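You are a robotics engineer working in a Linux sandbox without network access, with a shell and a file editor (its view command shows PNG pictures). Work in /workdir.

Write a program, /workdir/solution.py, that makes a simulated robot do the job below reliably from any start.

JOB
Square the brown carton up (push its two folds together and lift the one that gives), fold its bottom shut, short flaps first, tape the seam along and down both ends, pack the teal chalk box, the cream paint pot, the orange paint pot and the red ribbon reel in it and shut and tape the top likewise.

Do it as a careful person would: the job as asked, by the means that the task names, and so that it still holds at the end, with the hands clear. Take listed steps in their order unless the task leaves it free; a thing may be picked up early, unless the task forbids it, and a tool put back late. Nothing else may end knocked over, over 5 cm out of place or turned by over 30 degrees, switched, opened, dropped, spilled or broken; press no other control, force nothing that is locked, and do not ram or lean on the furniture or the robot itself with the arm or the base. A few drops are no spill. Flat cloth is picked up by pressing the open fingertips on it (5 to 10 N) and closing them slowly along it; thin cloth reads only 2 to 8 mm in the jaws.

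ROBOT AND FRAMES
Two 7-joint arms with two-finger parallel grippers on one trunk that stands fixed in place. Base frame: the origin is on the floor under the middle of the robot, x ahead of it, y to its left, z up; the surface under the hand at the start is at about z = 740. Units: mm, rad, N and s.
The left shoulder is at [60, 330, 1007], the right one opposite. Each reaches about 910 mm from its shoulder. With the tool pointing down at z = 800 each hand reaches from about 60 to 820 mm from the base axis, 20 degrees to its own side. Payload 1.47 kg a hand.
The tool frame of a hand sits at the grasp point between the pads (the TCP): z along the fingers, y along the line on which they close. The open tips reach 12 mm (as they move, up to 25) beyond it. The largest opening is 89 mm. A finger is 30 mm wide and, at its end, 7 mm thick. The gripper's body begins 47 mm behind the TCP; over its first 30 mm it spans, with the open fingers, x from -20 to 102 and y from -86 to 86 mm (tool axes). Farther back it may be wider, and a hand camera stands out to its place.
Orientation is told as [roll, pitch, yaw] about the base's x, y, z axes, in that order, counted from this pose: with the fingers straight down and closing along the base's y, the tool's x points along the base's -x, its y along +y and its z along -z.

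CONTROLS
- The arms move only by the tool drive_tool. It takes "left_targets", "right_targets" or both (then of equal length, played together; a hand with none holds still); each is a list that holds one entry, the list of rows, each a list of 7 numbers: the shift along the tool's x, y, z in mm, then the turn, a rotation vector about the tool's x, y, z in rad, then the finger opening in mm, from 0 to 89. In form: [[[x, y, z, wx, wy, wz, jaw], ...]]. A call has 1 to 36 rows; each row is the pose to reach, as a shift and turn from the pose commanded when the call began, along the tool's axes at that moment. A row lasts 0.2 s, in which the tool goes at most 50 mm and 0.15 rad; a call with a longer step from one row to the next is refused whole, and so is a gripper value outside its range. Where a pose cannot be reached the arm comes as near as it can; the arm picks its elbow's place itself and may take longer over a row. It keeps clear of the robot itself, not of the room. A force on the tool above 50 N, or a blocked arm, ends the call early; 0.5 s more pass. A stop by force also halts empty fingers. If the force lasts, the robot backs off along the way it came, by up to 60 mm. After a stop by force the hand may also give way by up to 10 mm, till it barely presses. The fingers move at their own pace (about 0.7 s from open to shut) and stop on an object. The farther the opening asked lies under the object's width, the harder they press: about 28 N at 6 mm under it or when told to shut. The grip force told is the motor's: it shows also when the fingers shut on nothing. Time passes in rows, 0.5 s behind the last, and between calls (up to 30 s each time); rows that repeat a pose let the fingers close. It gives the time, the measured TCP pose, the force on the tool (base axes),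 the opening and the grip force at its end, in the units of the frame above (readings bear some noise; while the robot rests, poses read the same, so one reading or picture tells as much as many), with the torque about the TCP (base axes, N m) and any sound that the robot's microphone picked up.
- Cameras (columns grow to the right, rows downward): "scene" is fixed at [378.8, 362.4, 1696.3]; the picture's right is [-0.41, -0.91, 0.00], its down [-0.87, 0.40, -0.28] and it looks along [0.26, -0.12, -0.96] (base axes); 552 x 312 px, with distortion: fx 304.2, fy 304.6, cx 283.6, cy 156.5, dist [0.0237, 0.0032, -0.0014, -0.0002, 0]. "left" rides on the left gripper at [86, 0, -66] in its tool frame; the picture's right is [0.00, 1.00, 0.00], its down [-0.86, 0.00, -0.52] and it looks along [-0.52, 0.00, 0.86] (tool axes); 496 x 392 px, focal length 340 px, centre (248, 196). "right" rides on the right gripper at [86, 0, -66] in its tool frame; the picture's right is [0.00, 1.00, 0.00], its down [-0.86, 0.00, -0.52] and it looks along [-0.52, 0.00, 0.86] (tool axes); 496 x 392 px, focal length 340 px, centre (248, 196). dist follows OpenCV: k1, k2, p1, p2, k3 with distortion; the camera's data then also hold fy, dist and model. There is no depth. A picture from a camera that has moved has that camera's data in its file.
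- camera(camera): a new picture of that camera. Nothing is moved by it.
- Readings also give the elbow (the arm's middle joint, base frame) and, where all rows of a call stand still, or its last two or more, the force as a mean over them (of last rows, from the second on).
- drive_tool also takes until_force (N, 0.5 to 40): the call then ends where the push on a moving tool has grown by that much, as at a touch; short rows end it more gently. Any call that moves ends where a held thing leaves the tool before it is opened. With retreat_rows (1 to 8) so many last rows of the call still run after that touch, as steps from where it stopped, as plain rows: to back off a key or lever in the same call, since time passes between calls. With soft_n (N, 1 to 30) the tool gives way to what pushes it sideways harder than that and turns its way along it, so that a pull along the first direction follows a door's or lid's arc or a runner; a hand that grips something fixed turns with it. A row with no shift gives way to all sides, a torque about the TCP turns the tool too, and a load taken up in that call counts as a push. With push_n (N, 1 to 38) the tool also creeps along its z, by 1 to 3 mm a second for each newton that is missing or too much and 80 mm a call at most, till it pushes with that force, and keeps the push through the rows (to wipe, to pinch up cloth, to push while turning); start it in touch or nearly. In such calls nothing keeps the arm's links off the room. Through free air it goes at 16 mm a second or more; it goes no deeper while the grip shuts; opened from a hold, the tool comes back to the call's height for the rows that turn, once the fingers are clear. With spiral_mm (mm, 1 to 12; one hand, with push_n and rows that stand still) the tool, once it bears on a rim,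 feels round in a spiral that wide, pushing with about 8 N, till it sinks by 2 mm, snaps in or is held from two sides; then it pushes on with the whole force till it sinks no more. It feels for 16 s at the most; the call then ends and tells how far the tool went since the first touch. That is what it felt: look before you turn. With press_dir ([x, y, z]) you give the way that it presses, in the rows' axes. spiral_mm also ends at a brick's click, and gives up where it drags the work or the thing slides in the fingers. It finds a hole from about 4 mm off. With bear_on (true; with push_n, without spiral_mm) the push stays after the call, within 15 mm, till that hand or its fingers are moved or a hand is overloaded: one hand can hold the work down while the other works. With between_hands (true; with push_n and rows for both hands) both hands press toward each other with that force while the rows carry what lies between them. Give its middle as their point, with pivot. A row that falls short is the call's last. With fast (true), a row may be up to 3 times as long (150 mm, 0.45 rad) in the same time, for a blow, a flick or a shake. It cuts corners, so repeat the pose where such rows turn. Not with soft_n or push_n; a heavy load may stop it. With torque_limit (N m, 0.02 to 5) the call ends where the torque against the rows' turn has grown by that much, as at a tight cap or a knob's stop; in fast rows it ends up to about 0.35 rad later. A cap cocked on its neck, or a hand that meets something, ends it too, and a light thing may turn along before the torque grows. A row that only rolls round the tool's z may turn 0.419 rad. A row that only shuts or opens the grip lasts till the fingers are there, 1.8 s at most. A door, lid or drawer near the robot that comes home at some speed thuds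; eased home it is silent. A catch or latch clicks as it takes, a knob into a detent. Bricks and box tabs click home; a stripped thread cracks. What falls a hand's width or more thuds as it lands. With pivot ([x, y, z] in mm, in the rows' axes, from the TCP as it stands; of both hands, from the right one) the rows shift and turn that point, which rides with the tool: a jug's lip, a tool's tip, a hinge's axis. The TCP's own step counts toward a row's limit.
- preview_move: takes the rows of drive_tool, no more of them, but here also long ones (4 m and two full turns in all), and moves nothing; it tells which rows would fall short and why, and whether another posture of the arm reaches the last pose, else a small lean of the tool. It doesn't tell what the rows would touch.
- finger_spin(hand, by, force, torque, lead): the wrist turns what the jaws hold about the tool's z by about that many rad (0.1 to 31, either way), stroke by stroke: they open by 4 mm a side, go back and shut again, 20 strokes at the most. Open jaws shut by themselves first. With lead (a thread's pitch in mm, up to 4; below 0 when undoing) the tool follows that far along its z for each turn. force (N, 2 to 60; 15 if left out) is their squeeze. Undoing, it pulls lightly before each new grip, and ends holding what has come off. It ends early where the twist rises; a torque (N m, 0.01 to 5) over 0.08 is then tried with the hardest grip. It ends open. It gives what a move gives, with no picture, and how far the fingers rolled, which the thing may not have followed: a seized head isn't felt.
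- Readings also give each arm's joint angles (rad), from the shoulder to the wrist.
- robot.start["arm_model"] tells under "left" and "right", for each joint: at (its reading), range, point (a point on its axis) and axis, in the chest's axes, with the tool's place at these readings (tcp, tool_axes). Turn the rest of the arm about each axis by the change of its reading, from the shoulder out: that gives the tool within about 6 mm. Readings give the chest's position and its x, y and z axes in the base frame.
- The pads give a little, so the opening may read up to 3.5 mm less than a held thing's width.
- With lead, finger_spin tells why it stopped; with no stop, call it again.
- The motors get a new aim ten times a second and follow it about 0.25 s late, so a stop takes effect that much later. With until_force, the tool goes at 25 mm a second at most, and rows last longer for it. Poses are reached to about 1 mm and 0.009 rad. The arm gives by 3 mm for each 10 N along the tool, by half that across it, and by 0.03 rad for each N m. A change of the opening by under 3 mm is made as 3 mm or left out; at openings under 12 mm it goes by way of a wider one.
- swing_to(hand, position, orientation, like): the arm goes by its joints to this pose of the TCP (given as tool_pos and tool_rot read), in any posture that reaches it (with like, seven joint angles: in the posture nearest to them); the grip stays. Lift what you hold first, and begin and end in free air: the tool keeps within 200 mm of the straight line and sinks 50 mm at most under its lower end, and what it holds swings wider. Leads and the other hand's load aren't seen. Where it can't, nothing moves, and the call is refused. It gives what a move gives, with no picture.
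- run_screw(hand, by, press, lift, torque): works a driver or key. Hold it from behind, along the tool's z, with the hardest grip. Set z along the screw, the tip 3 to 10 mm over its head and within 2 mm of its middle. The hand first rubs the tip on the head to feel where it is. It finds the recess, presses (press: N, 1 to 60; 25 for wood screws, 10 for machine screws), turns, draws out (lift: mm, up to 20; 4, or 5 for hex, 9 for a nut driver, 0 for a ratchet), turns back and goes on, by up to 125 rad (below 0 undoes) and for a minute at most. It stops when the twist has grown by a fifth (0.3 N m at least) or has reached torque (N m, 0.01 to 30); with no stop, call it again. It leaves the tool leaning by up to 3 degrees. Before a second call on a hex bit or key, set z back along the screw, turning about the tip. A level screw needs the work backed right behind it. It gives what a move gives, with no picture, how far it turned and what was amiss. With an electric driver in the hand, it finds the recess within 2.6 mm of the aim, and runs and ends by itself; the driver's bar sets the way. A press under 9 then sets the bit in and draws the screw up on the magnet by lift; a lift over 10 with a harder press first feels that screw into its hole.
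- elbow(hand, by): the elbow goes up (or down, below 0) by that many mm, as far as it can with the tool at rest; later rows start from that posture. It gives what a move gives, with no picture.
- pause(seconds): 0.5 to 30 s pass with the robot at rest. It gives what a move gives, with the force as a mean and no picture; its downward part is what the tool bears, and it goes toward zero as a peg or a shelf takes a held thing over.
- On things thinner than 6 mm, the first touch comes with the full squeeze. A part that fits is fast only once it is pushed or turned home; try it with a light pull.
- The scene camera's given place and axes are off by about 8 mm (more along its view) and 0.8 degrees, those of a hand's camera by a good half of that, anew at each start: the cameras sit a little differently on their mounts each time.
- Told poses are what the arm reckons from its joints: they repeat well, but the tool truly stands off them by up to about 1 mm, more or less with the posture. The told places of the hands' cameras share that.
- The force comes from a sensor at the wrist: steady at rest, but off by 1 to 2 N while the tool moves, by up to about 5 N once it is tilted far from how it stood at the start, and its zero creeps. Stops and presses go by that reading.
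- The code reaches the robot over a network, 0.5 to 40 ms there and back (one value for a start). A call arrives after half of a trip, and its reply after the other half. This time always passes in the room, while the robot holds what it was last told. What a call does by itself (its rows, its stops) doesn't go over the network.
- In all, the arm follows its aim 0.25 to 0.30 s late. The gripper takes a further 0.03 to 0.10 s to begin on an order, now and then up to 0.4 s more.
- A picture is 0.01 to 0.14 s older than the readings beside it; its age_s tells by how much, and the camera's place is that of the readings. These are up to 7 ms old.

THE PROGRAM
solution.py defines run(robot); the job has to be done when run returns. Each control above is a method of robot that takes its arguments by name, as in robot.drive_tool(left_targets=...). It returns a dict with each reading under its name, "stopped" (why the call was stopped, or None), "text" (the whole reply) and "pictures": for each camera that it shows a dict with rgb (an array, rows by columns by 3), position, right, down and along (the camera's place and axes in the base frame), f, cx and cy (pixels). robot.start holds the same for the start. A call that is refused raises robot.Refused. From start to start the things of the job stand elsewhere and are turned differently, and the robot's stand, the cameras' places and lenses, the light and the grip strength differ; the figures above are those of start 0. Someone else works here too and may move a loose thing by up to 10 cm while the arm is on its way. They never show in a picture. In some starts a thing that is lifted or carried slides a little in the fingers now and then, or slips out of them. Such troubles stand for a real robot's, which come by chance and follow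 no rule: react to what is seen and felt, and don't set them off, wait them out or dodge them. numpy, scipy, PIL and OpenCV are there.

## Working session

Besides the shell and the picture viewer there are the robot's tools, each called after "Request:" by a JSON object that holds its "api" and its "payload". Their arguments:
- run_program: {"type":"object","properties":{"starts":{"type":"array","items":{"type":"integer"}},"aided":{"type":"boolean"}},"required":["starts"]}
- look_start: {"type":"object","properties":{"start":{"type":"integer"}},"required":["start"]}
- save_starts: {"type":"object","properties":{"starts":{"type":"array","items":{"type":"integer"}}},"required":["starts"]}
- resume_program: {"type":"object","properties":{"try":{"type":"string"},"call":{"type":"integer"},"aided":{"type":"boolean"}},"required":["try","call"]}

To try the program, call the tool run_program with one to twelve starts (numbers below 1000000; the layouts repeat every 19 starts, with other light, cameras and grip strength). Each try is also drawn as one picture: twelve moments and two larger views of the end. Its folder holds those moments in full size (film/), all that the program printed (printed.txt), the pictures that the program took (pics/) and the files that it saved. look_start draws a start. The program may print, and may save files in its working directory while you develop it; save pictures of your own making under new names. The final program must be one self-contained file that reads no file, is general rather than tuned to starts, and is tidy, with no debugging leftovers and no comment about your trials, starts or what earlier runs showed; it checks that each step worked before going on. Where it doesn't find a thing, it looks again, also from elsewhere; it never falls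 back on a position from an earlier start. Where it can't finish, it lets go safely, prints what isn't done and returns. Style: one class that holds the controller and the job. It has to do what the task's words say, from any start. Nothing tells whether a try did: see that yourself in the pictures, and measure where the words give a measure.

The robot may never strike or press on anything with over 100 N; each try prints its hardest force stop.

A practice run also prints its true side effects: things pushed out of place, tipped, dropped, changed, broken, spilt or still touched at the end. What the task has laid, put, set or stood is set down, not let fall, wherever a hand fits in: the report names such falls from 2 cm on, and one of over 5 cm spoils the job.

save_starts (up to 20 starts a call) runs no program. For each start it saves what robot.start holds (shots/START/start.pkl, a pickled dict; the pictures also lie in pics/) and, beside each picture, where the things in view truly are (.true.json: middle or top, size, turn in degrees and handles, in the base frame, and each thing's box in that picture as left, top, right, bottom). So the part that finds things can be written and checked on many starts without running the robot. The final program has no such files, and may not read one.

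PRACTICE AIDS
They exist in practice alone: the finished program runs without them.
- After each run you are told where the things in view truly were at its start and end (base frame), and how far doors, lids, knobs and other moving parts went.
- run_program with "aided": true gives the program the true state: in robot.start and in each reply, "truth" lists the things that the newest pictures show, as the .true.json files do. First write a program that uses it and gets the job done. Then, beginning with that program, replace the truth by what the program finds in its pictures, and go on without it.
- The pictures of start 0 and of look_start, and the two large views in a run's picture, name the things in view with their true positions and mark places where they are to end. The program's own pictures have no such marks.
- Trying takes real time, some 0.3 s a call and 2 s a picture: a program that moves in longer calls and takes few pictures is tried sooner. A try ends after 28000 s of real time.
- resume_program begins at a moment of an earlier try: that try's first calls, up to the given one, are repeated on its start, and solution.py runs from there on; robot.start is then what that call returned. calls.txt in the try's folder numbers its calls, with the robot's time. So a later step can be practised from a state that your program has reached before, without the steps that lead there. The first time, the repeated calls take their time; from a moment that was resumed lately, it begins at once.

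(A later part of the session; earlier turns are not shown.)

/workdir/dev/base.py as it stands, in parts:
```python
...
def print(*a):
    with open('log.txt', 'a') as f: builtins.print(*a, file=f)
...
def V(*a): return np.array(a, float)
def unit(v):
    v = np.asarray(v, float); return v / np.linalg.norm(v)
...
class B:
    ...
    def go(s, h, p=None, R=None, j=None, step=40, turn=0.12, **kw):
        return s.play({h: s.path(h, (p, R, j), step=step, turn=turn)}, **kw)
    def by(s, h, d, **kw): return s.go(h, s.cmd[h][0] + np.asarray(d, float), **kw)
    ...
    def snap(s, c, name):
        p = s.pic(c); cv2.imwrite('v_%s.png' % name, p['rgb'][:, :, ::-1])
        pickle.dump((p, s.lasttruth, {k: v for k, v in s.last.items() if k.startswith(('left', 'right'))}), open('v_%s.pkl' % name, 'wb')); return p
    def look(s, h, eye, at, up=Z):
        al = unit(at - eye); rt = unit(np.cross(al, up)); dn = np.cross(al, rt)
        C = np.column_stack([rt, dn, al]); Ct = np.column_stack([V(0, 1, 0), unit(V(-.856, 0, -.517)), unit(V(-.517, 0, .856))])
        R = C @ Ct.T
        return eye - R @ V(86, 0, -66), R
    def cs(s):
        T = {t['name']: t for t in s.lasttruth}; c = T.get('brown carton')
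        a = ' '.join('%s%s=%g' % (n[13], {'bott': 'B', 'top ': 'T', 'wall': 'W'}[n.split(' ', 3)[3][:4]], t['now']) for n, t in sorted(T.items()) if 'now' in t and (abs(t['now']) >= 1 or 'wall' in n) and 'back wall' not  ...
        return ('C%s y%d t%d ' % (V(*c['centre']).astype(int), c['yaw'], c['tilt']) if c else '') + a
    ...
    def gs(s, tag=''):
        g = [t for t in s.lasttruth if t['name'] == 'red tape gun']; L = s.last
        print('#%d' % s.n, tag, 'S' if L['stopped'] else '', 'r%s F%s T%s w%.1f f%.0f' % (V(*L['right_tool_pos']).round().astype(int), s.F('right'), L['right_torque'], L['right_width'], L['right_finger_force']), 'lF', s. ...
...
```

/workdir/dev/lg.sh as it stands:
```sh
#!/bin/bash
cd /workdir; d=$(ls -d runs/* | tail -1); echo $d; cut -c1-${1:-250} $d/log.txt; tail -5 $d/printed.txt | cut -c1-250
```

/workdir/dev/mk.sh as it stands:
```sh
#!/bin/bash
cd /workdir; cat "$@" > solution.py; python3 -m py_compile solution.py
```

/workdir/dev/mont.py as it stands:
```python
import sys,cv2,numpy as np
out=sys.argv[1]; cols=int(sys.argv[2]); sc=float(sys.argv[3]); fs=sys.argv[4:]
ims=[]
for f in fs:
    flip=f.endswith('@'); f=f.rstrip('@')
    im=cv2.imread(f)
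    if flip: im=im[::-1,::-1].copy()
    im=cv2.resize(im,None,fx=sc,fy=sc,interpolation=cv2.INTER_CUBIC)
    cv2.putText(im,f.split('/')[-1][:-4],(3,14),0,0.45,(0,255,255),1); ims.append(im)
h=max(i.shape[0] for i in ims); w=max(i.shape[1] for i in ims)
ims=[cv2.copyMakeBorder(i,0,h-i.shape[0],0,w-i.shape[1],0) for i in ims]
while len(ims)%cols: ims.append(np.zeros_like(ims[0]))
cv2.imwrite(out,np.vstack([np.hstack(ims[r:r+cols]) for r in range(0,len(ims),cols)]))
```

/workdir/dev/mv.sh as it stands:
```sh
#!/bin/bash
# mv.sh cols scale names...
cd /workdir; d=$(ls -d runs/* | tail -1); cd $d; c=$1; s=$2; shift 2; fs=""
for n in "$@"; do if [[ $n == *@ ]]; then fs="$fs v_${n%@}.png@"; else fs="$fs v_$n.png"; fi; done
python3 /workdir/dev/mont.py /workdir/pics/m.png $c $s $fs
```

```bash
cd /workdir && dev/lg.sh; dev/mv.sh 3 1.1 grip up work l1@ l2@ l3@ s2 s3
```

```text
runs/010_start16
#5 grip  r[ 482 -272  769] F[-1.4 -0.3  5.9] T[0.42, -0.32, 0.2] w22.0 f28 lF [-0.1  0.3  0.3] ([521.0, -247.0, 769.0], 11.0, 0, [[433.0, -282.0, 769.0]])
#7 up  r[ 480 -273  797] F[ 0.   0.  -4.5] T[-0.14, 0.25, 0.0] w22.0 f28 lF [ 0.  -0.1  0.2] ([521.0, -249.0, 796.0], 10.0, 1, [[432.0, -282.0, 798.0]])
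#9 up  r[ 480 -273  967] F[-0.1  0.  -4.3] T[-0.14, 0.26, 0.0] w22.0 f28 lF [ 0.1 -0.1  0.4] ([521.0, -248.0, 966.0], 10.0, 1, [[432.0, -282.0, 968.0]])
[array([ 0.3,  0.5, -0. ,  2.3, -0.8, -1.3, -0.1]), array([ 0.4,  0. , -0. ,  2.4,  2.4,  1. , -3. ]), array([ 2.4, -1.9, -1.2,  2.5,  0.6, -0.7, -2.7])]
#12 work  r[ 533   -1 1027] F[-0.1  0.1 -3.6] T[-0.03, 0.17, -0.02] w22.0 f28 lF [-0.4  0.   0.3] ([560.0, -16.0, 992.0], -29.0, 91, [[518.0, 7.0, 1074.0]])
[2.3, -1.74, -1.37, 2.49, 0.42, -0.65, -2.35]
#20 touch S r[532  -1 950] F[ 0.   0.1 -2. ] T[-0.09, 0.12, -0.03] w22.0 f28 lF [-0.2  0.5  1.4] ([560.0, -17.0, 915.0], -29.0, 91, [[517.0, 7.0, 997.0]])
#22 drag  r[519   6 950] F[ 0.1  0.  -1.7] T[-0.09, 0.16, 0.01] w22.0 f27 lF [-0.7  0.2  1.1] ([547.0, -9.0, 915.0], -29.0, 91, [[504.0, 14.0, 997.0]])
#23 drag  r[507  14 951] F[-0.1  0.  -3.1] T[-0.05, 0.18, -0.02] w22.0 f28 lF [-0.7  0.3  1. ] ([534.0, -1.0, 915.0], -29.0, 91, [[492.0, 23.0, 997.0]])
#24 drag  r[493  22 950] F[-0.1  0.2 -2.6] T[-0.07, 0.14, -0.04] w22.0 f28 lF [-0.4  0.2  1.1] ([521.0, 7.0, 915.0], -29.0, 91, [[478.0, 31.0, 997.0]])
#25 drag  r[481  30 951] F[ 0.   0.1 -3.2] T[-0.06, 0.19, -0.01] w22.0 f28 lF [-0.6  0.1  1.2] ([508.0, 14.0, 915.0], -29.0, 91, [[466.0, 38.0, 997.0]])
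#26 drag  r[467  37 951] F[ 0.1  0.2 -3.8] T[0.0, 0.16, 0.0] w22.0 f28 lF [-0.6  0.2  1.1] ([495.0, 22.0, 915.0], -29.0, 91, [[452.0, 45.0, 997.0]])
#29 lift  r[468  37 961] F[ 0.1 -0.1 -3.6] T[-0.04, 0.17, 0.01] w22.0 f28 lF [-0.6 -0.1  1.3] ([495.0, 21.0, 925.0], -29.0, 91, [[453.0, 45.0, 1007.0]])
#30 lift  r[468  37 970] F[ 0.   0.3 -3.6] T[-0.03, 0.18, -0.04] w22.0 f28 lF [-0.7  0.1  1.1] ([495.0, 21.0, 935.0], -29.0, 91, [[453.0, 45.0, 1016.0]])
#31 lift  r[468  37 980] F[ 0.2  0.  -3.6] T[-0.03, 0.17, 0.02] w22.0 f28 lF [-0.5  0.1  1.1] ([495.0, 22.0, 944.0], -29.0, 91, [[453.0, 45.0, 1026.0]])
```

View /workdir/pics/m.png

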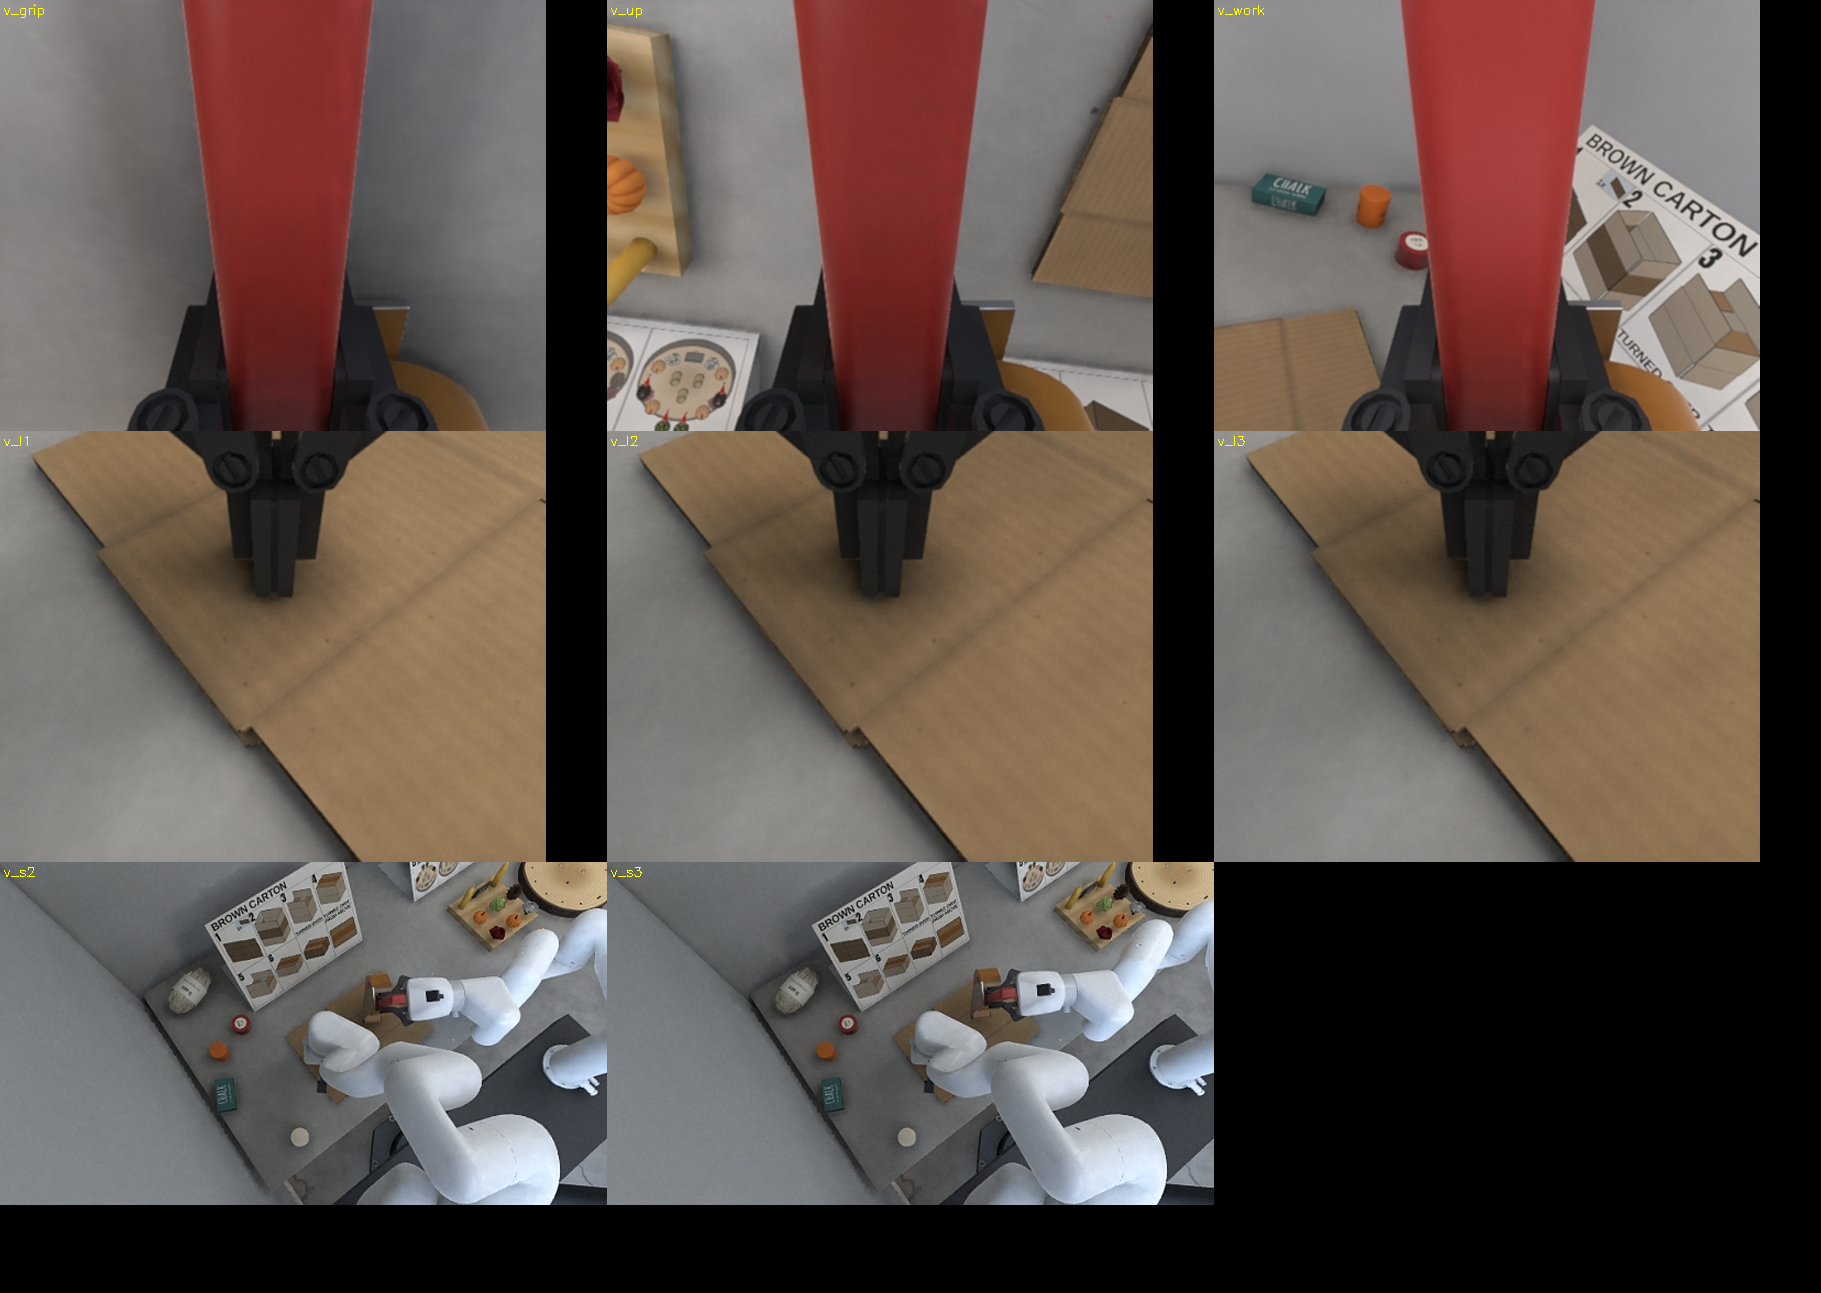

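```bash
cd /workdir && cat > dev/e4.py <<'EOF'
def run(robot):
    b = B(robot)
    t = unit(V(-1,0.6,0)); s0 = V(560,-20,752.5)
    b.by('left',V(0,0,100))
    p,R = b.look('left', V(620,200,900), s0+t*30, up=-Z)
    b.go('left',p,R,89); b.snap('left','l0')
    b.gs()
    for k in range(3):
        b.by('right',V(0,0,-1.2),step=1); b.gs('press')
    for k in range(5):
        b.by('right', t*15, step=4); b.gs('drag'); print(b.cs())
    b.snap('left','l2')
    for k in range(3):
        b.by('right', V(0,0,12), step=4); b.gs('lift'); print(b.cs())
    b.snap('left','l3')
EOF
dev/mk.sh dev/base.py dev/e4.py; sed -n 18,22p runs/010_start16/calls.txt
```

```text
18 28.1 s drive_tool
19 28.1 s camera
20 30.9 s drive_tool
21 30.9 s camera
22 32.3 s drive_tool
```

Request:
{"api": "resume_program", "payload": {"try": "010_start16", "call": 19, "aided": true}}

```text
start 16: the program ran to its end; ended at 45 s after 16 calls; force stops 0; side effects: tape gun is still touched; picture: runs/011_start16/film.png
truly, at the start (base frame, mm): brown carton middle [485.0, 150.0, 742.0], turned -90.0 degrees; teal chalk box middle [566.0, 488.0, 752.0], turned -26.0 degrees; brown carton inside top [443.0, 150.0, 818.0], turned -90.0 degrees; cream paint pot middle [349.0, 390.0, 767.0], turned -175.0 degrees; orange paint pot middle [674.0, 435.0, 767.0], turned -33.0 degrees; red ribbon reel middle [712.0, 340.0, 755.0], turned -7.0 degrees; brown carton back wall middle [485.0, 0.0, 751.0], turned to 178.0 degrees (shut 90.0, open 0.0); brown carton back bottom flap middle [399.0, 0.0, 751.0], turned to 0.0 degrees (shut 90.0, open 0.0); brown carton front bottom flap middle [399.0, 150.0, 742.0], turned to 0.0 degrees (shut 90.0, open 0.0); brown carton left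 wall middle [485.0, 185.0, 748.0], turned to 2.0 degrees (shut 90.0, open 0.0); brown carton left bottom flap middle [403.0, 185.0, 748.0], turned to 0.0 degrees (shut 90.0, open 0.0); brown carton back top flap middle [571.0, 0.0, 751.0], turned to 0.0 degrees (shut 90.0, open 0.0); brown carton front top flap middle [571.0, 150.0, 742.0], turned to 0.0 degrees (shut 90.0, open 0.0); brown carton left top flap middle [567.0, 185.0, 748.0], turned to 0.0 degrees (shut 90.0, open 0.0); carton leaflet middle [824.0, 75.0, 873.0], turned -90.0 degrees; red tape gun middle [519.0, -246.0, 769.0], turned 10.0 degrees
truly, at the end (base frame, mm): brown carton middle [485.0, 150.0, 742.0], turned -90.0 degrees; teal chalk box middle [566.0, 488.0, 752.0], turned -26.0 degrees; brown carton inside top [443.0, 150.0, 818.0], turned -90.0 degrees; cream paint pot middle [349.0, 390.0, 767.0], turned -175.0 degrees; orange paint pot middle [674.0, 435.0, 767.0], turned -33.0 degrees; red ribbon reel middle [712.0, 340.0, 755.0], turned -7.0 degrees; red tape gun middle [496.0, 22.0, 964.0], turned -29.0 degrees; brown carton front top flap middle [572.0, 150.0, 742.0], turned to 0.0 degrees (shut 90.0, open 0.0); brown carton left top flap middle [568.0, 185.0, 748.0], turned to 0.0 degrees (shut 90.0, open 0.0); brown carton back top flap middle [571.0, 0.0, 751.0], turned to 0.0 degrees (shut 90.0, open 0.0); brown carton left wall middle [485.0, 185.0, 748.0], turned to 2.0 degrees (shut 90.0, open 0.0); brown carton back wall middle [485.0, 0.0, 751.0], turned to 178.0 degrees (shut 90.0, open 0.0); brown carton front bottom flap middle [399.0, 150.0, 742.0], turned to 0.0 degrees (shut 90.0, open 0.0); brown carton left bottom flap middle [403.0, 185.0, 748.0], turned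 to 0.0 degrees (shut 90.0, open 0.0); brown carton back bottom flap middle [399.0, 0.0, 751.0], turned to 0.0 degrees (shut 90.0, open 0.0); carton leaflet middle [824.0, 75.0, 873.0], turned -90.0 degrees
truly, parts that move: brown carton back wall turns from 90 (shut) to 0 (open) degrees: 178 at the start, 178 to 178 on the way, 178 at the end; brown carton back bottom flap turns from 90 (shut) to 0 (open) degrees: 0 at the start, 0 to 0 on the way, 0 at the end; brown carton front bottom flap turns from 90 (shut) to 0 (open) degrees: 0 at the start, 0 to 0 on the way, 0 at the end; brown carton left wall turns from 90 (shut) to 0 (open) degrees: 2 at the start, 2 to 2 on the way, 2 at the end; brown carton left bottom flap turns from 90 (shut) to 0 (open) degrees: 0 at the start, 0 to 0 on the way, 0 at the end; brown carton back top flap turns from 90 (shut) to 0 (open) degrees: 0 at the start, 0 to 0 on the way, 0 at the end; brown carton front top flap turns from 90 (shut) to 0 (open) degrees: 0 at the start, 0 to 0 on the way, 0 at the end; brown carton left top flap turns from 90 (shut) to 0 (open) degrees: 0 at the start, 0 to 0 on the way, 0 at the end
```

```bash
cd /workdir && dev/lg.sh; dev/mv.sh 3 1.2 l0@ l2@ l3@
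```

```text
runs/011_start16
#3   r[532  -1 967] F[ 0.   0.2 -3.6] T[-0.03, 0.18, -0.02] w22.0 f28 lF [-0.1  0.3 -0.2] ([560.0, -16.0, 932.0], -29.0, 91, [[518.0, 7.0, 1014.0]])
#4 press  r[532  -1 966] F[ 0.   0.3 -3.4] T[-0.05, 0.19, -0.03] w22.0 f28 lF [-0.3  0.3  0.2] ([560.0, -17.0, 931.0], -29.0, 91, [[518.0, 7.0, 1013.0]])
#5 press  r[532  -1 964] F[ 0.   0.1 -3.6] T[-0.04, 0.18, -0.01] w22.0 f28 lF [-0.2  0.2  0.2] ([560.0, -16.0, 929.0], -29.0, 91, [[518.0, 7.0, 1011.0]])
#6 press  r[532  -1 964] F[-0.2  0.2 -3.5] T[-0.04, 0.18, -0.05] w22.0 f27 lF [-0.2  0.1  0. ] ([560.0, -16.0, 928.0], -29.0, 91, [[518.0, 7.0, 1010.0]])
#7 drag  r[519   7 964] F[ 0.   0.1 -3.5] T[-0.05, 0.18, -0.02] w22.0 f28 lF [-0.1  0.1  0. ] ([546.0, -9.0, 928.0], -29.0, 91, [[504.0, 15.0, 1010.0]])
C[485 150 742] y-90 t0 lW=2
#8 drag  r[506  14 964] F[ 0.1  0.2 -3.6] T[-0.02, 0.17, 0.0] w22.0 f28 lF [-0.2  0.3  0.3] ([534.0, -1.0, 928.0], -29.0, 91, [[492.0, 23.0, 1010.0]])
C[485 150 742] y-90 t0 lW=2
#9 drag  r[494  22 964] F[ 0.1  0.2 -3.6] T[-0.02, 0.18, -0.01] w22.0 f28 lF [-0.1  0.3  0.1] ([521.0, 6.0, 928.0], -29.0, 91, [[479.0, 30.0, 1010.0]])
C[485 150 742] y-90 t0 lW=2
#10 drag  r[480  30 964] F[ 0.   0.2 -3.6] T[-0.03, 0.18, -0.02] w22.0 f28 lF [-0.2  0.4  0.5] ([508.0, 14.0, 928.0], -29.0, 91, [[466.0, 38.0, 1010.0]])
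C[485 150 742] y-90 t0 lW=2
#11 drag  r[467  37 964] F[-0.1  0.3 -3.6] T[-0.03, 0.17, -0.03] w22.0 f28 lF [-0.1  0.4  0.4] ([495.0, 22.0, 928.0], -29.0, 91, [[453.0, 46.0, 1010.0]])
C[485 150 742] y-90 t0 lW=2
#13 lift  r[468  37 975] F[-0.2  0.  -3.6] T[-0.02, 0.17, -0.03] w22.0 f28 lF [-0.3  0.3  0.4] ([495.0, 22.0, 940.0], -29.0, 91, [[453.0, 45.0, 1022.0]])
C[485 150 742] y-90 t0 lW=2
#14 lift  r[468  37 988] F[-0.1  0.2 -3.5] T[-0.03, 0.18, -0.04] w22.0 f28 lF [-0.1  0.2  0. ] ([495.0, 22.0, 952.0], -29.0, 91, [[453.0, 45.0, 1034.0]])
C[485 150 742] y-90 t0 lW=2
#15 lift  r[ 468   37 1000] F[ 0.   0.2 -3.4] T[-0.05, 0.19, -0.02] w22.0 f28 lF [-0.1  0.2  0.2] ([496.0, 22.0, 964.0], -29.0, 91, [[453.0, 45.0, 1046.0]])
C[485 150 742] y-90 t0 lW=2
```

View /workdir/pics/m.png

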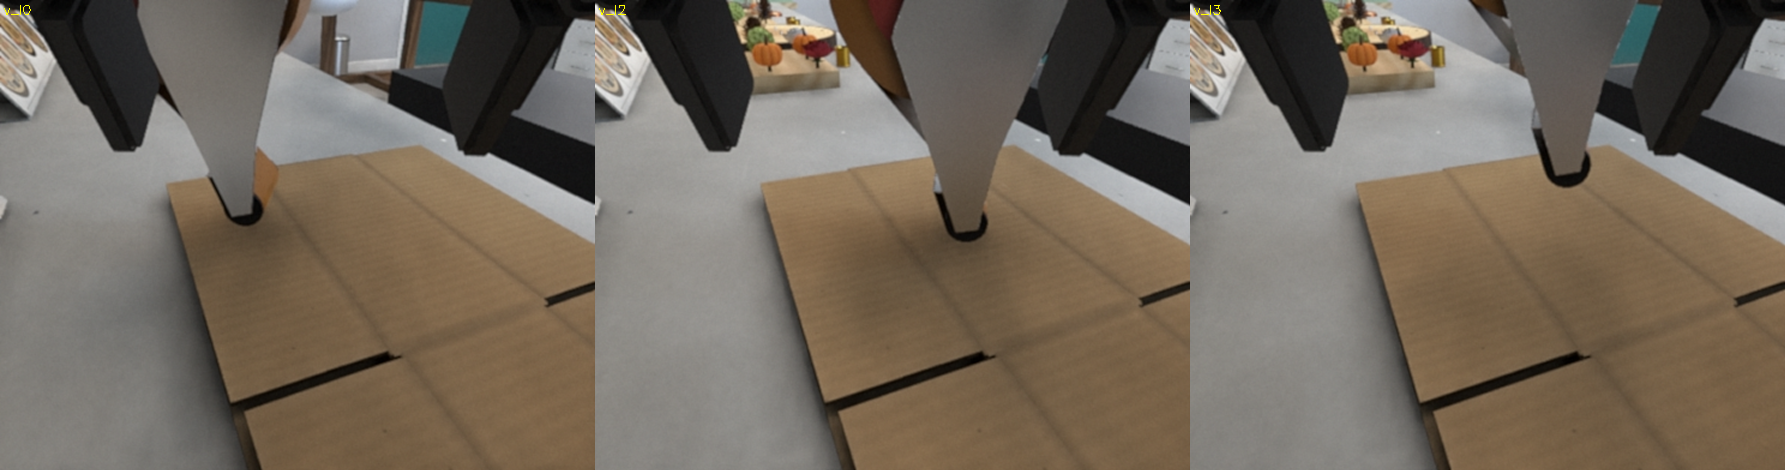

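```bash
cd /workdir; ls; ls dev; cat dev/base.py
```

```text
__pycache__
dev
pics
runs
shots
solution.py
start0
base.py
e1.py
e2.py
e3.py
e4.py
lg.sh
mk.sh
mont.py
mv.sh
vis.py
import numpy as np, cv2, math, json, builtins, pickle
from scipy.spatial.transform import Rotation as Rot
np.set_printoptions(precision=1, suppress=True, linewidth=200)
def print(*a):
    with open('log.txt', 'a') as f: builtins.print(*a, file=f)
R0 = np.diag([-1.0, 1.0, -1.0])
def V(*a): return np.array(a, float)
def unit(v):
    v = np.asarray(v, float); return v / np.linalg.norm(v)
def rpy2R(r): return Rot.from_euler('xyz', r).as_matrix() @ R0
def R2rpy(R): return Rot.from_matrix(R @ R0).as_euler('xyz')
def rot(axis, deg): return Rot.from_rotvec(unit(axis) * math.radians(deg)).as_matrix()
def frame(z, x):
    z = unit(z); x = unit(np.asarray(x, float) - z * np.dot(x, z)); return np.column_stack([x, np.cross(z, x), z])
def tipz(w): return math.sqrt(55 ** 2 - (w / 2 - 9) ** 2) - 29.9
def sind(a): return math.sin(math.radians(a))
def cosd(a): return math.cos(math.radians(a))
X, Y, Z = np.eye(3)
H = ('left', 'right')
class Arm:
    def __init__(s, m, chest=(0, 0, 1007)):
        s.q0 = V(*m['at']); s.lo, s.hi = np.array(m['range']).T
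        s.pt = np.array(m['point']) + V(*chest); s.ax = np.array([unit(a) for a in m['axis']])
        s.tcp = V(*m['tcp']) + V(*chest); s.R = Rot.from_matrix(np.array(m['tool_axes']).T).as_matrix()
        s.K = [np.array([[0, -a[2], a[1]], [a[2], 0, -a[0]], [-a[1], a[0], 0]]) for a in s.ax]
        s.K2 = [k @ k for k in s.K]
    def fk(s, q):
        R = np.eye(3); t = np.zeros(3); P = []; A = []
        for i in range(7):
            P.append(R @ s.pt[i] + t); A.append(R @ s.ax[i]); d = q[i] - s.q0[i]
            R = R @ (np.eye(3) + math.sin(d) * s.K[i] + (1 - math.cos(d)) * s.K2[i]); t = P[-1] - R @ s.pt[i]
        return R @ s.tcp + t, R @ s.R, np.array(P), np.array(A)
    def ik(s, p, R, q, pull=0.0, iters=60):
        q = np.array(q, float)
        for it in range(iters):
            pc, Rc, P, A = s.fk(q)
            e = np.r_[(p - pc) / 300, Rot.from_matrix(R @ Rc.T).as_rotvec()]
            err = np.linalg.norm(e)
            if err < 1e-3 and (not pull or it > iters - 15): break
            J = np.vstack([np.cross(A, pc - P).T / 300, A.T])
            Ji = J.T @ np.linalg.inv(J @ J.T + 1e-3 * np.eye(6))
            dq = Ji @ e
            if pull and it < iters - 15:
                g = -q * V(0, 0, 1, 0, .15, 0, 0) + 3 * (np.maximum(0, s.lo + .35 - q) - np.maximum(0, q - s.hi + .35))
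                dq += pull * (g - Ji @ (J @ g))
            q = np.clip(q + dq * min(1, 0.4 / max(np.abs(dq).max(), 1e-9)), s.lo + .02, s.hi - .02)
        return q, err
    def solve(s, p, R):
        out = []
        d = p - s.pt[0]; q1 = math.atan2(d[1], d[0]) * np.sign(s.ax[0][2])
        for q5 in (0, 1.4, -1.4):
            for q7 in (0, 2, -2):
                q, err = s.ik(p, R, [q1, 0.1, 0, 1.8, q5, 1.2, q7], pull=0.3)
                if err < 3e-3 and all(np.abs(q - o).max() > .2 for o in out): out.append(q)
        return sorted(out, key=lambda q: q[2] ** 2 + .15 * q[4] ** 2 + .05 * q[6] ** 2 + (q[0] - q1) ** 2 * .3)
class B:
    def __init__(s, robot):
        s.r = robot; s.last = robot.start; s.cmd = {}; s.jaw = {}; s.truth = {}; s.n = 0
        s.take(robot.start)
        s.arm = {h: Arm(robot.start['arm_model'][h]) for h in H} if 'arm_model' in robot.start else None
        for h in H:
            s.sync(h); s.jaw[h] = min(89, s.last[h + '_width'])
            if s.last[h + '_finger_force'] > 5: s.jaw[h] = 0
        s.n = 0
    def take(s, rep):
        s.n += 1
        if 'left_tool_pos' in rep: s.last = rep
        s.lasttruth = rep.get('truth') or []
        for t in s.lasttruth: s.truth[t['name']] = t
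        for k in rep:
            if not (k.startswith(('left', 'right', 'chest', 'stop')) or k in ('stopped', 'text', 'clock', 'truth', 'pictures', 'taken', 'arm_model')): print('   >>', k, str(rep[k])[:200])
        return rep
    def pose(s, h): return V(*s.last[h + '_tool_pos']), rpy2R(s.last[h + '_tool_rot'])
    def sync(s, h): s.cmd[h] = s.pose(h)
    def F(s, h): return V(*s.last[h + '_ft_force'])
    def q(s, h): return V(*s.last[h + '_joint angles'])
    def rows(s, h, poses):
        p0, Ra = s.cmd[h]; out = []
        for p, R, j in poses:
            out.append([float(v) for v in (*(Ra.T @ (p - p0)), *Rot.from_matrix(Ra.T @ R).as_rotvec(), j)])
        return out
    def check(s, h):
        p, R = s.pose(h); dp = np.linalg.norm(p - s.cmd[h][0]); da = Rot.from_matrix(R.T @ s.cmd[h][1]).magnitude()
        F = np.linalg.norm(s.F(h)); T = np.linalg.norm(s.last[h + '_torque'])
        if dp > 2.5 + .9 * F or da > .02 + .05 * T + .004 * F:
            print('   OFF', h, p - s.cmd[h][0], '%.3f' % da, 'q', s.last[h + '_joint angles'], [l[:200] for l in s.last['text'].split('\n') if 'row' in l or 'reach' in l]); s.sync(h)
    def play(s, paths, **kw):
        n = max(len(p) for p in paths.values())
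        paths = {h: p + [p[-1]] * (n - len(p)) for h, p in paths.items()}
        for i in range(0, n, 36):
            a = {h + '_targets': [s.rows(h, p[i:i + 36])] for h, p in paths.items()}
            rep = s.take(s.r.drive_tool(**a, **kw))
            for h, p in paths.items():
                e = p[i:i + 36][-1]; s.cmd[h] = e[:2]; s.jaw[h] = e[2]
            if rep['stopped']:
                if 'as much as was asked' not in rep['stopped']: print('STOP', rep['stopped'])
                for h in paths: s.sync(h)
                break
            for h in paths:
                if 'push_n' in kw or 'soft_n' in kw: s.sync(h)
                else: s.check(h)
        return rep
    def seg(s, a, b, step=40, turn=0.12, n=None):
        w = Rot.from_matrix(a[1].T @ b[1]).as_rotvec()
        if n is None: n = max(1, int(math.ceil(max(np.linalg.norm(b[0] - a[0]) / step, np.linalg.norm(w) / turn))))
        return [(a[0] + (b[0] - a[0]) * k / n, a[1] @ Rot.from_rotvec(w * k / n).as_matrix(), b[2]) for k in range(1, n + 1)]
    def path(s, h, *ways, step=40, turn=0.12):
        a = (*s.cmd[h], s.jaw[h]); out = []
        for w in ways:
            w = list(w) + [None] * (3 - len(w))
            b = tuple(a[i] if w[i] is None else w[i] for i in range(3))
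            out += s.seg(a, b, step, turn); a = b
        return out
    def go(s, h, p=None, R=None, j=None, step=40, turn=0.12, **kw):
        return s.play({h: s.path(h, (p, R, j), step=step, turn=turn)}, **kw)
    def by(s, h, d, **kw): return s.go(h, s.cmd[h][0] + np.asarray(d, float), **kw)
    def via(s, h, *ways, step=40, turn=0.12, **kw):
        return s.play({h: s.path(h, *ways, step=step, turn=turn)}, **kw)
    def grip(s, h, j): return s.play({h: [(*s.cmd[h], j)] * 2})
    def swing(s, h, p, R, like=None):
        if like is None:
            qs = s.arm[h].solve(p, R); like = qs[0] if qs else None
        kw = {} if like is None else {'like': [float(v) for v in like]}
        rep = s.take(s.r.swing_to(hand=h, position=[float(v) for v in p], orientation=[float(v) for v in R2rpy(R)], **kw))
        s.cmd[h] = (np.array(p, float), R)
        if rep['stopped']: print('STOP', rep['stopped']); s.sync(h)
        s.check(h)
        return rep
    def pic(s, c):
        return s.take(s.r.camera(camera=c))['pictures'][c]
    def snap(s, c, name):
        p = s.pic(c); cv2.imwrite('v_%s.png' % name, p['rgb'][:, :, ::-1])
        pickle.dump((p, s.lasttruth, {k: v for k, v in s.last.items() if k.startswith(('left', 'right'))}), open('v_%s.pkl' % name, 'wb')); return p
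    def look(s, h, eye, at, up=Z):
        al = unit(at - eye); rt = unit(np.cross(al, up)); dn = np.cross(al, rt)
        C = np.column_stack([rt, dn, al]); Ct = np.column_stack([V(0, 1, 0), unit(V(-.856, 0, -.517)), unit(V(-.517, 0, .856))])
        R = C @ Ct.T
        return eye - R @ V(86, 0, -66), R
    def cs(s):
        T = {t['name']: t for t in s.lasttruth}; c = T.get('brown carton')
        a = ' '.join('%s%s=%g' % (n[13], {'bott': 'B', 'top ': 'T', 'wall': 'W'}[n.split(' ', 3)[3][:4]], t['now']) for n, t in sorted(T.items()) if 'now' in t and (abs(t['now']) >= 1 or 'wall' in n) and 'back wall' not in n)
        return ('C%s y%d t%d ' % (V(*c['centre']).astype(int), c['yaw'], c['tilt']) if c else '') + a
    def fs(s, tag='', hands=H):
        L = s.last
        print('#%d' % s.n, tag, 'S' if L['stopped'] else '', *['%s%s F%s w%.0f |' % (h[0], V(*L[h + '_tool_pos']).round().astype(int), s.F(h), L[h + '_width']) for h in hands], s.cs())
    def gs(s, tag=''):
        g = [t for t in s.lasttruth if t['name'] == 'red tape gun']; L = s.last
        print('#%d' % s.n, tag, 'S' if L['stopped'] else '', 'r%s F%s T%s w%.1f f%.0f' % (V(*L['right_tool_pos']).round().astype(int), s.F('right'), L['right_torque'], L['right_width'], L['right_finger_force']), 'lF', s.F('left'), g and (g[0]['centre'], g[0]['yaw'], g[0]['tilt'], g[0].get('handles')))
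ROLLER = V(141.5, -51, 0)
def gunR(t, n, beta):
    x = -cosd(beta) * t - sind(beta) * n; y = -sind(beta) * t + cosd(beta) * n
    return np.column_stack([x, y, np.cross(x, y)])
```

```bash
cd /workdir; for f in dev/e2.py dev/e3.py dev/e4.py dev/mk.sh dev/lg.sh dev/mv.sh dev/vis.py; do echo "=== $f"; cat $f; done; cat runs/010_start16/calls.txt | cut -c1-150
```

```text
=== dev/e2.py
def run(robot):
    b = B(robot)
    Rd = frame(-Z, -X)
    both=lambda d,step=2: b.play({'right': b.path('right',(b.cmd['right'][0]+V(0,d,0),),step=step), 'left': b.path('left',(b.cmd['left'][0]+V(0,-d,0),),step=step)})
    lw=lambda: b.truth['brown carton left wall']['now']
    hl,hr=1.5,8.5
    c = V(*b.truth['brown carton']['centre']); c[2]=740
    Rl = rot(X,-20)@Rd; Rr = rot(X,20)@Rd
    w=60
    offr = Rr@V(0,-w/2,tipz(w)); offl = Rl@V(0,w/2,tipz(w))
    fr = c+V(0,-260,0); fl = c+V(0,110,0)
    b.play({'right': b.path('right',(fr+V(0,-8,100)-offr,Rr,w),(fr+V(0,-8,12)-offr,)), 'left': b.path('left',(fl+V(0,8,200)-offl,Rl,w),(fl+V(0,8,12)-offl,))})
    b.by('right', V(0,0,-20), step=2, until_force=3); b.by('left', V(0,0,-20), step=2, until_force=3)
    b.by('right', V(0,0,hr)); b.by('left', V(0,0,hl)); b.fs('down')
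    b.by('left', V(0,-8,0), step=3); b.by('right', V(0,25,0), step=2, until_force=4); b.fs('push')
    pr=b.cmd['right'][0]; pl=b.cmd['left'][0]; tl=pl+offl
    both(21)
    b.by('right', V(0,0,12), step=2); b.fs('lift')
    def arc(th,pre): return pr+V(0,150*(1-cosd(th))+pre,150*(sind(th)-sind(2)))
    def lp(a,w,pre):
        R=rot(X,-a)@Rd; return (tl+V(0,-pre,(a-20)*.04)-R@V(0,w/2,tipz(w)),R,w)
    for th,a,w,pre in [(10,26,60,13),(15,32,60,11),(20,40,60,9),(25,45,60,8),(30,45,50,7),(33,45,40,7),(33,45,30,7),(33,45,20,7),(33,45,12,7),(45,45,12,5),(60,45,12,4),(75,45,12,3),(90,45,12,3),(97,45,12,3)]:
        b.play({'right': b.path('right',(arc(th,pre),),step=3), 'left': b.path('left',lp(a,w,pre),step=3,turn=.03)}); b.fs((th,a,w))
        if th in (30,90): b.snap('scene','s%d'%th)
    b.snap('right','cr')
    for th in [90,80,70,60,50]:
        b.go('right',arc(th,0),step=5); b.fs(th)
    b.by('right', V(0,-60,60), step=5); b.snap('scene','end'); b.fs()
    for k in range(2):
        b.take(robot.pause(seconds=10)); b.fs()
=== dev/e3.py
def run(robot):
    b = B(robot)
    g = b.truth['red tape gun']; G = rot(Z, g['yaw']); gp = V(*g['centre'])
    Rg = frame(-Z, -X); pg = V(-42,-20,-2)      # tool in the gun frame
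    p = gp+G@pg
    b.swing('right', p+V(0,0,150), G@Rg); b.go('right', p+V(0,0,60), j=50); b.snap('right','pre'); b.go('right', p, step=15); b.grip('right',0); b.gs('grip'); b.snap('right','grip')
    b.by('right',V(0,0,30),step=5); b.gs('up'); b.by('right',V(0,0,170),step=20); b.take(robot.pause(seconds=1)); b.gs('up'); b.snap('right','up')
    def tool(roller, t, beta):
        Gw = gunR(t, Z, beta); return roller+Gw@(pg-ROLLER), Gw@Rg
    t = unit(V(-1,0.6,0))
    s0 = V(560,-20,752.5+12)
    P,R = tool(s0+V(0,0,80), t, 70)
    print([q.round(2) for q in b.arm['right'].solve(P,R)])
    b.go('right', P, R, turn=.08); b.take(robot.pause(seconds=1)); b.gs('work'); print(b.q('right').round(2).tolist()); b.snap('right','work')
    # left pins the carton
    Rl = rot(Z,-40)@frame(-Z,-X)
    b.go('left', V(480,215,900), Rl, 0); b.go('left', V(480,215,785)); b.by('left',V(0,0,-20),step=2,until_force=8); b.by('left',V(0,0,-2))
    b.go('right', *tool(s0+V(0,0,20),t,70),step=15); b.snap('left','l0')
    b.by('right',V(0,0,-40),step=2,until_force=4); b.gs('touch'); b.snap('left','l1')
    for k in range(5):
        b.by('right', t*15, step=4); b.gs('drag')
    b.snap('left','l2'); b.snap('scene','s2')
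    for k in range(3):
        b.by('right', V(0,0,10), step=4); b.gs('lift')
    b.snap('left','l3'); b.snap('scene','s3')
=== dev/e4.py
def run(robot):
    b = B(robot)
    t = unit(V(-1,0.6,0)); s0 = V(560,-20,752.5)
    b.by('left',V(0,0,100))
    p,R = b.look('left', V(620,200,900), s0+t*30, up=-Z)
    b.go('left',p,R,89); b.snap('left','l0')
    b.gs()
    for k in range(3):
        b.by('right',V(0,0,-1.2),step=1); b.gs('press')
    for k in range(5):
        b.by('right', t*15, step=4); b.gs('drag'); print(b.cs())
    b.snap('left','l2')
    for k in range(3):
        b.by('right', V(0,0,12), step=4); b.gs('lift'); print(b.cs())
    b.snap('left','l3')
=== dev/mk.sh
#!/bin/bash
cd /workdir; cat "$@" > solution.py; python3 -m py_compile solution.py
=== dev/lg.sh
#!/bin/bash
cd /workdir; d=$(ls -d runs/* | tail -1); echo $d; cut -c1-${1:-250} $d/log.txt; tail -5 $d/printed.txt | cut -c1-250
=== dev/mv.sh
#!/bin/bash
# mv.sh cols scale names...
cd /workdir; d=$(ls -d runs/* | tail -1); cd $d; c=$1; s=$2; shift 2; fs=""
for n in "$@"; do if [[ $n == *@ ]]; then fs="$fs v_${n%@}.png@"; else fs="$fs v_$n.png"; fi; done
python3 /workdir/dev/mont.py /workdir/pics/m.png $c $s $fs
=== dev/vis.py
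import numpy as np, cv2, json, pickle
def proj(cam,P):
    d=np.asarray(P,float)-np.array(cam['position'])
    z=d@np.array(cam['along']); x=d@np.array(cam['right'])/z; y=d@np.array(cam['down'])/z
    if cam.get('dist') is not None:
        k1,k2,p1,p2,k3=cam['dist']; r2=np.minimum(x*x+y*y,3); g=1+k1*r2+k2*r2*r2+k3*r2**3
        x,y=x*g+2*p1*x*y+p2*(r2+2*x*x), y*g+p1*(r2+2*y*y)+2*p2*x*y
    u=cam['cx']+cam['f']*x; v=cam['cy']+cam.get('fy',cam['f'])*y
    return np.stack([np.where(z>1,u,-1e4),np.where(z>1,v,-1e4)],-1)
def rect(cam,o,ax,ay,nx,ny):
    # pixel (r,c) -> o + c*ax + r*ay
    c,r=np.meshgrid(np.arange(nx),np.arange(ny))
    uv=proj(cam,np.array(o)+c[...,None]*np.array(ax)+r[...,None]*np.array(ay)).astype(np.float32)
    return cv2.remap(cam['rgb'],uv[...,0]-0.5,uv[...,1]-0.5,cv2.INTER_CUBIC)
def load(path):
    cam=json.load(open(path+'.json')); cam['rgb']=cv2.imread(path+'.png')[:,:,::-1].copy(); return cam
1 2.2 s swing_to
2 3.4 s drive_tool
3 3.4 s camera
4 4.8 s drive_tool
5 6.1 s drive_tool
6 6.2 s camera
7 8.1 s drive_tool
8 10.4 s drive_tool
9 11.9 s pause
10 12.0 s camera
11 18.7 s drive_tool
12 20.2 s pause
13 20.2 s camera
14 22.6 s drive_tool
15 23.7 s drive_tool
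16 26.0 s drive_tool
17 26.7 s drive_tool
18 28.1 s drive_tool
19 28.1 s camera
20 30.9 s drive_tool
21 30.9 s camera
22 32.3 s drive_tool
23 33.7 s drive_tool
24 35.0 s drive_tool
25 36.4 s drive_tool
26 37.7 s drive_tool
27 37.8 s camera
28 37.8 s camera
29 39.0 s drive_tool
30 40.1 s drive_tool
31 41.3 s drive_tool
32 41.3 s camera
33 41.3 s camera
```

```bash
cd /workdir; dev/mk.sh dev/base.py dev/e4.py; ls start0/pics
```

```text
000_left.json
000_left.png
000_right.json
000_right.png
000_scene.json
000_scene.png
```

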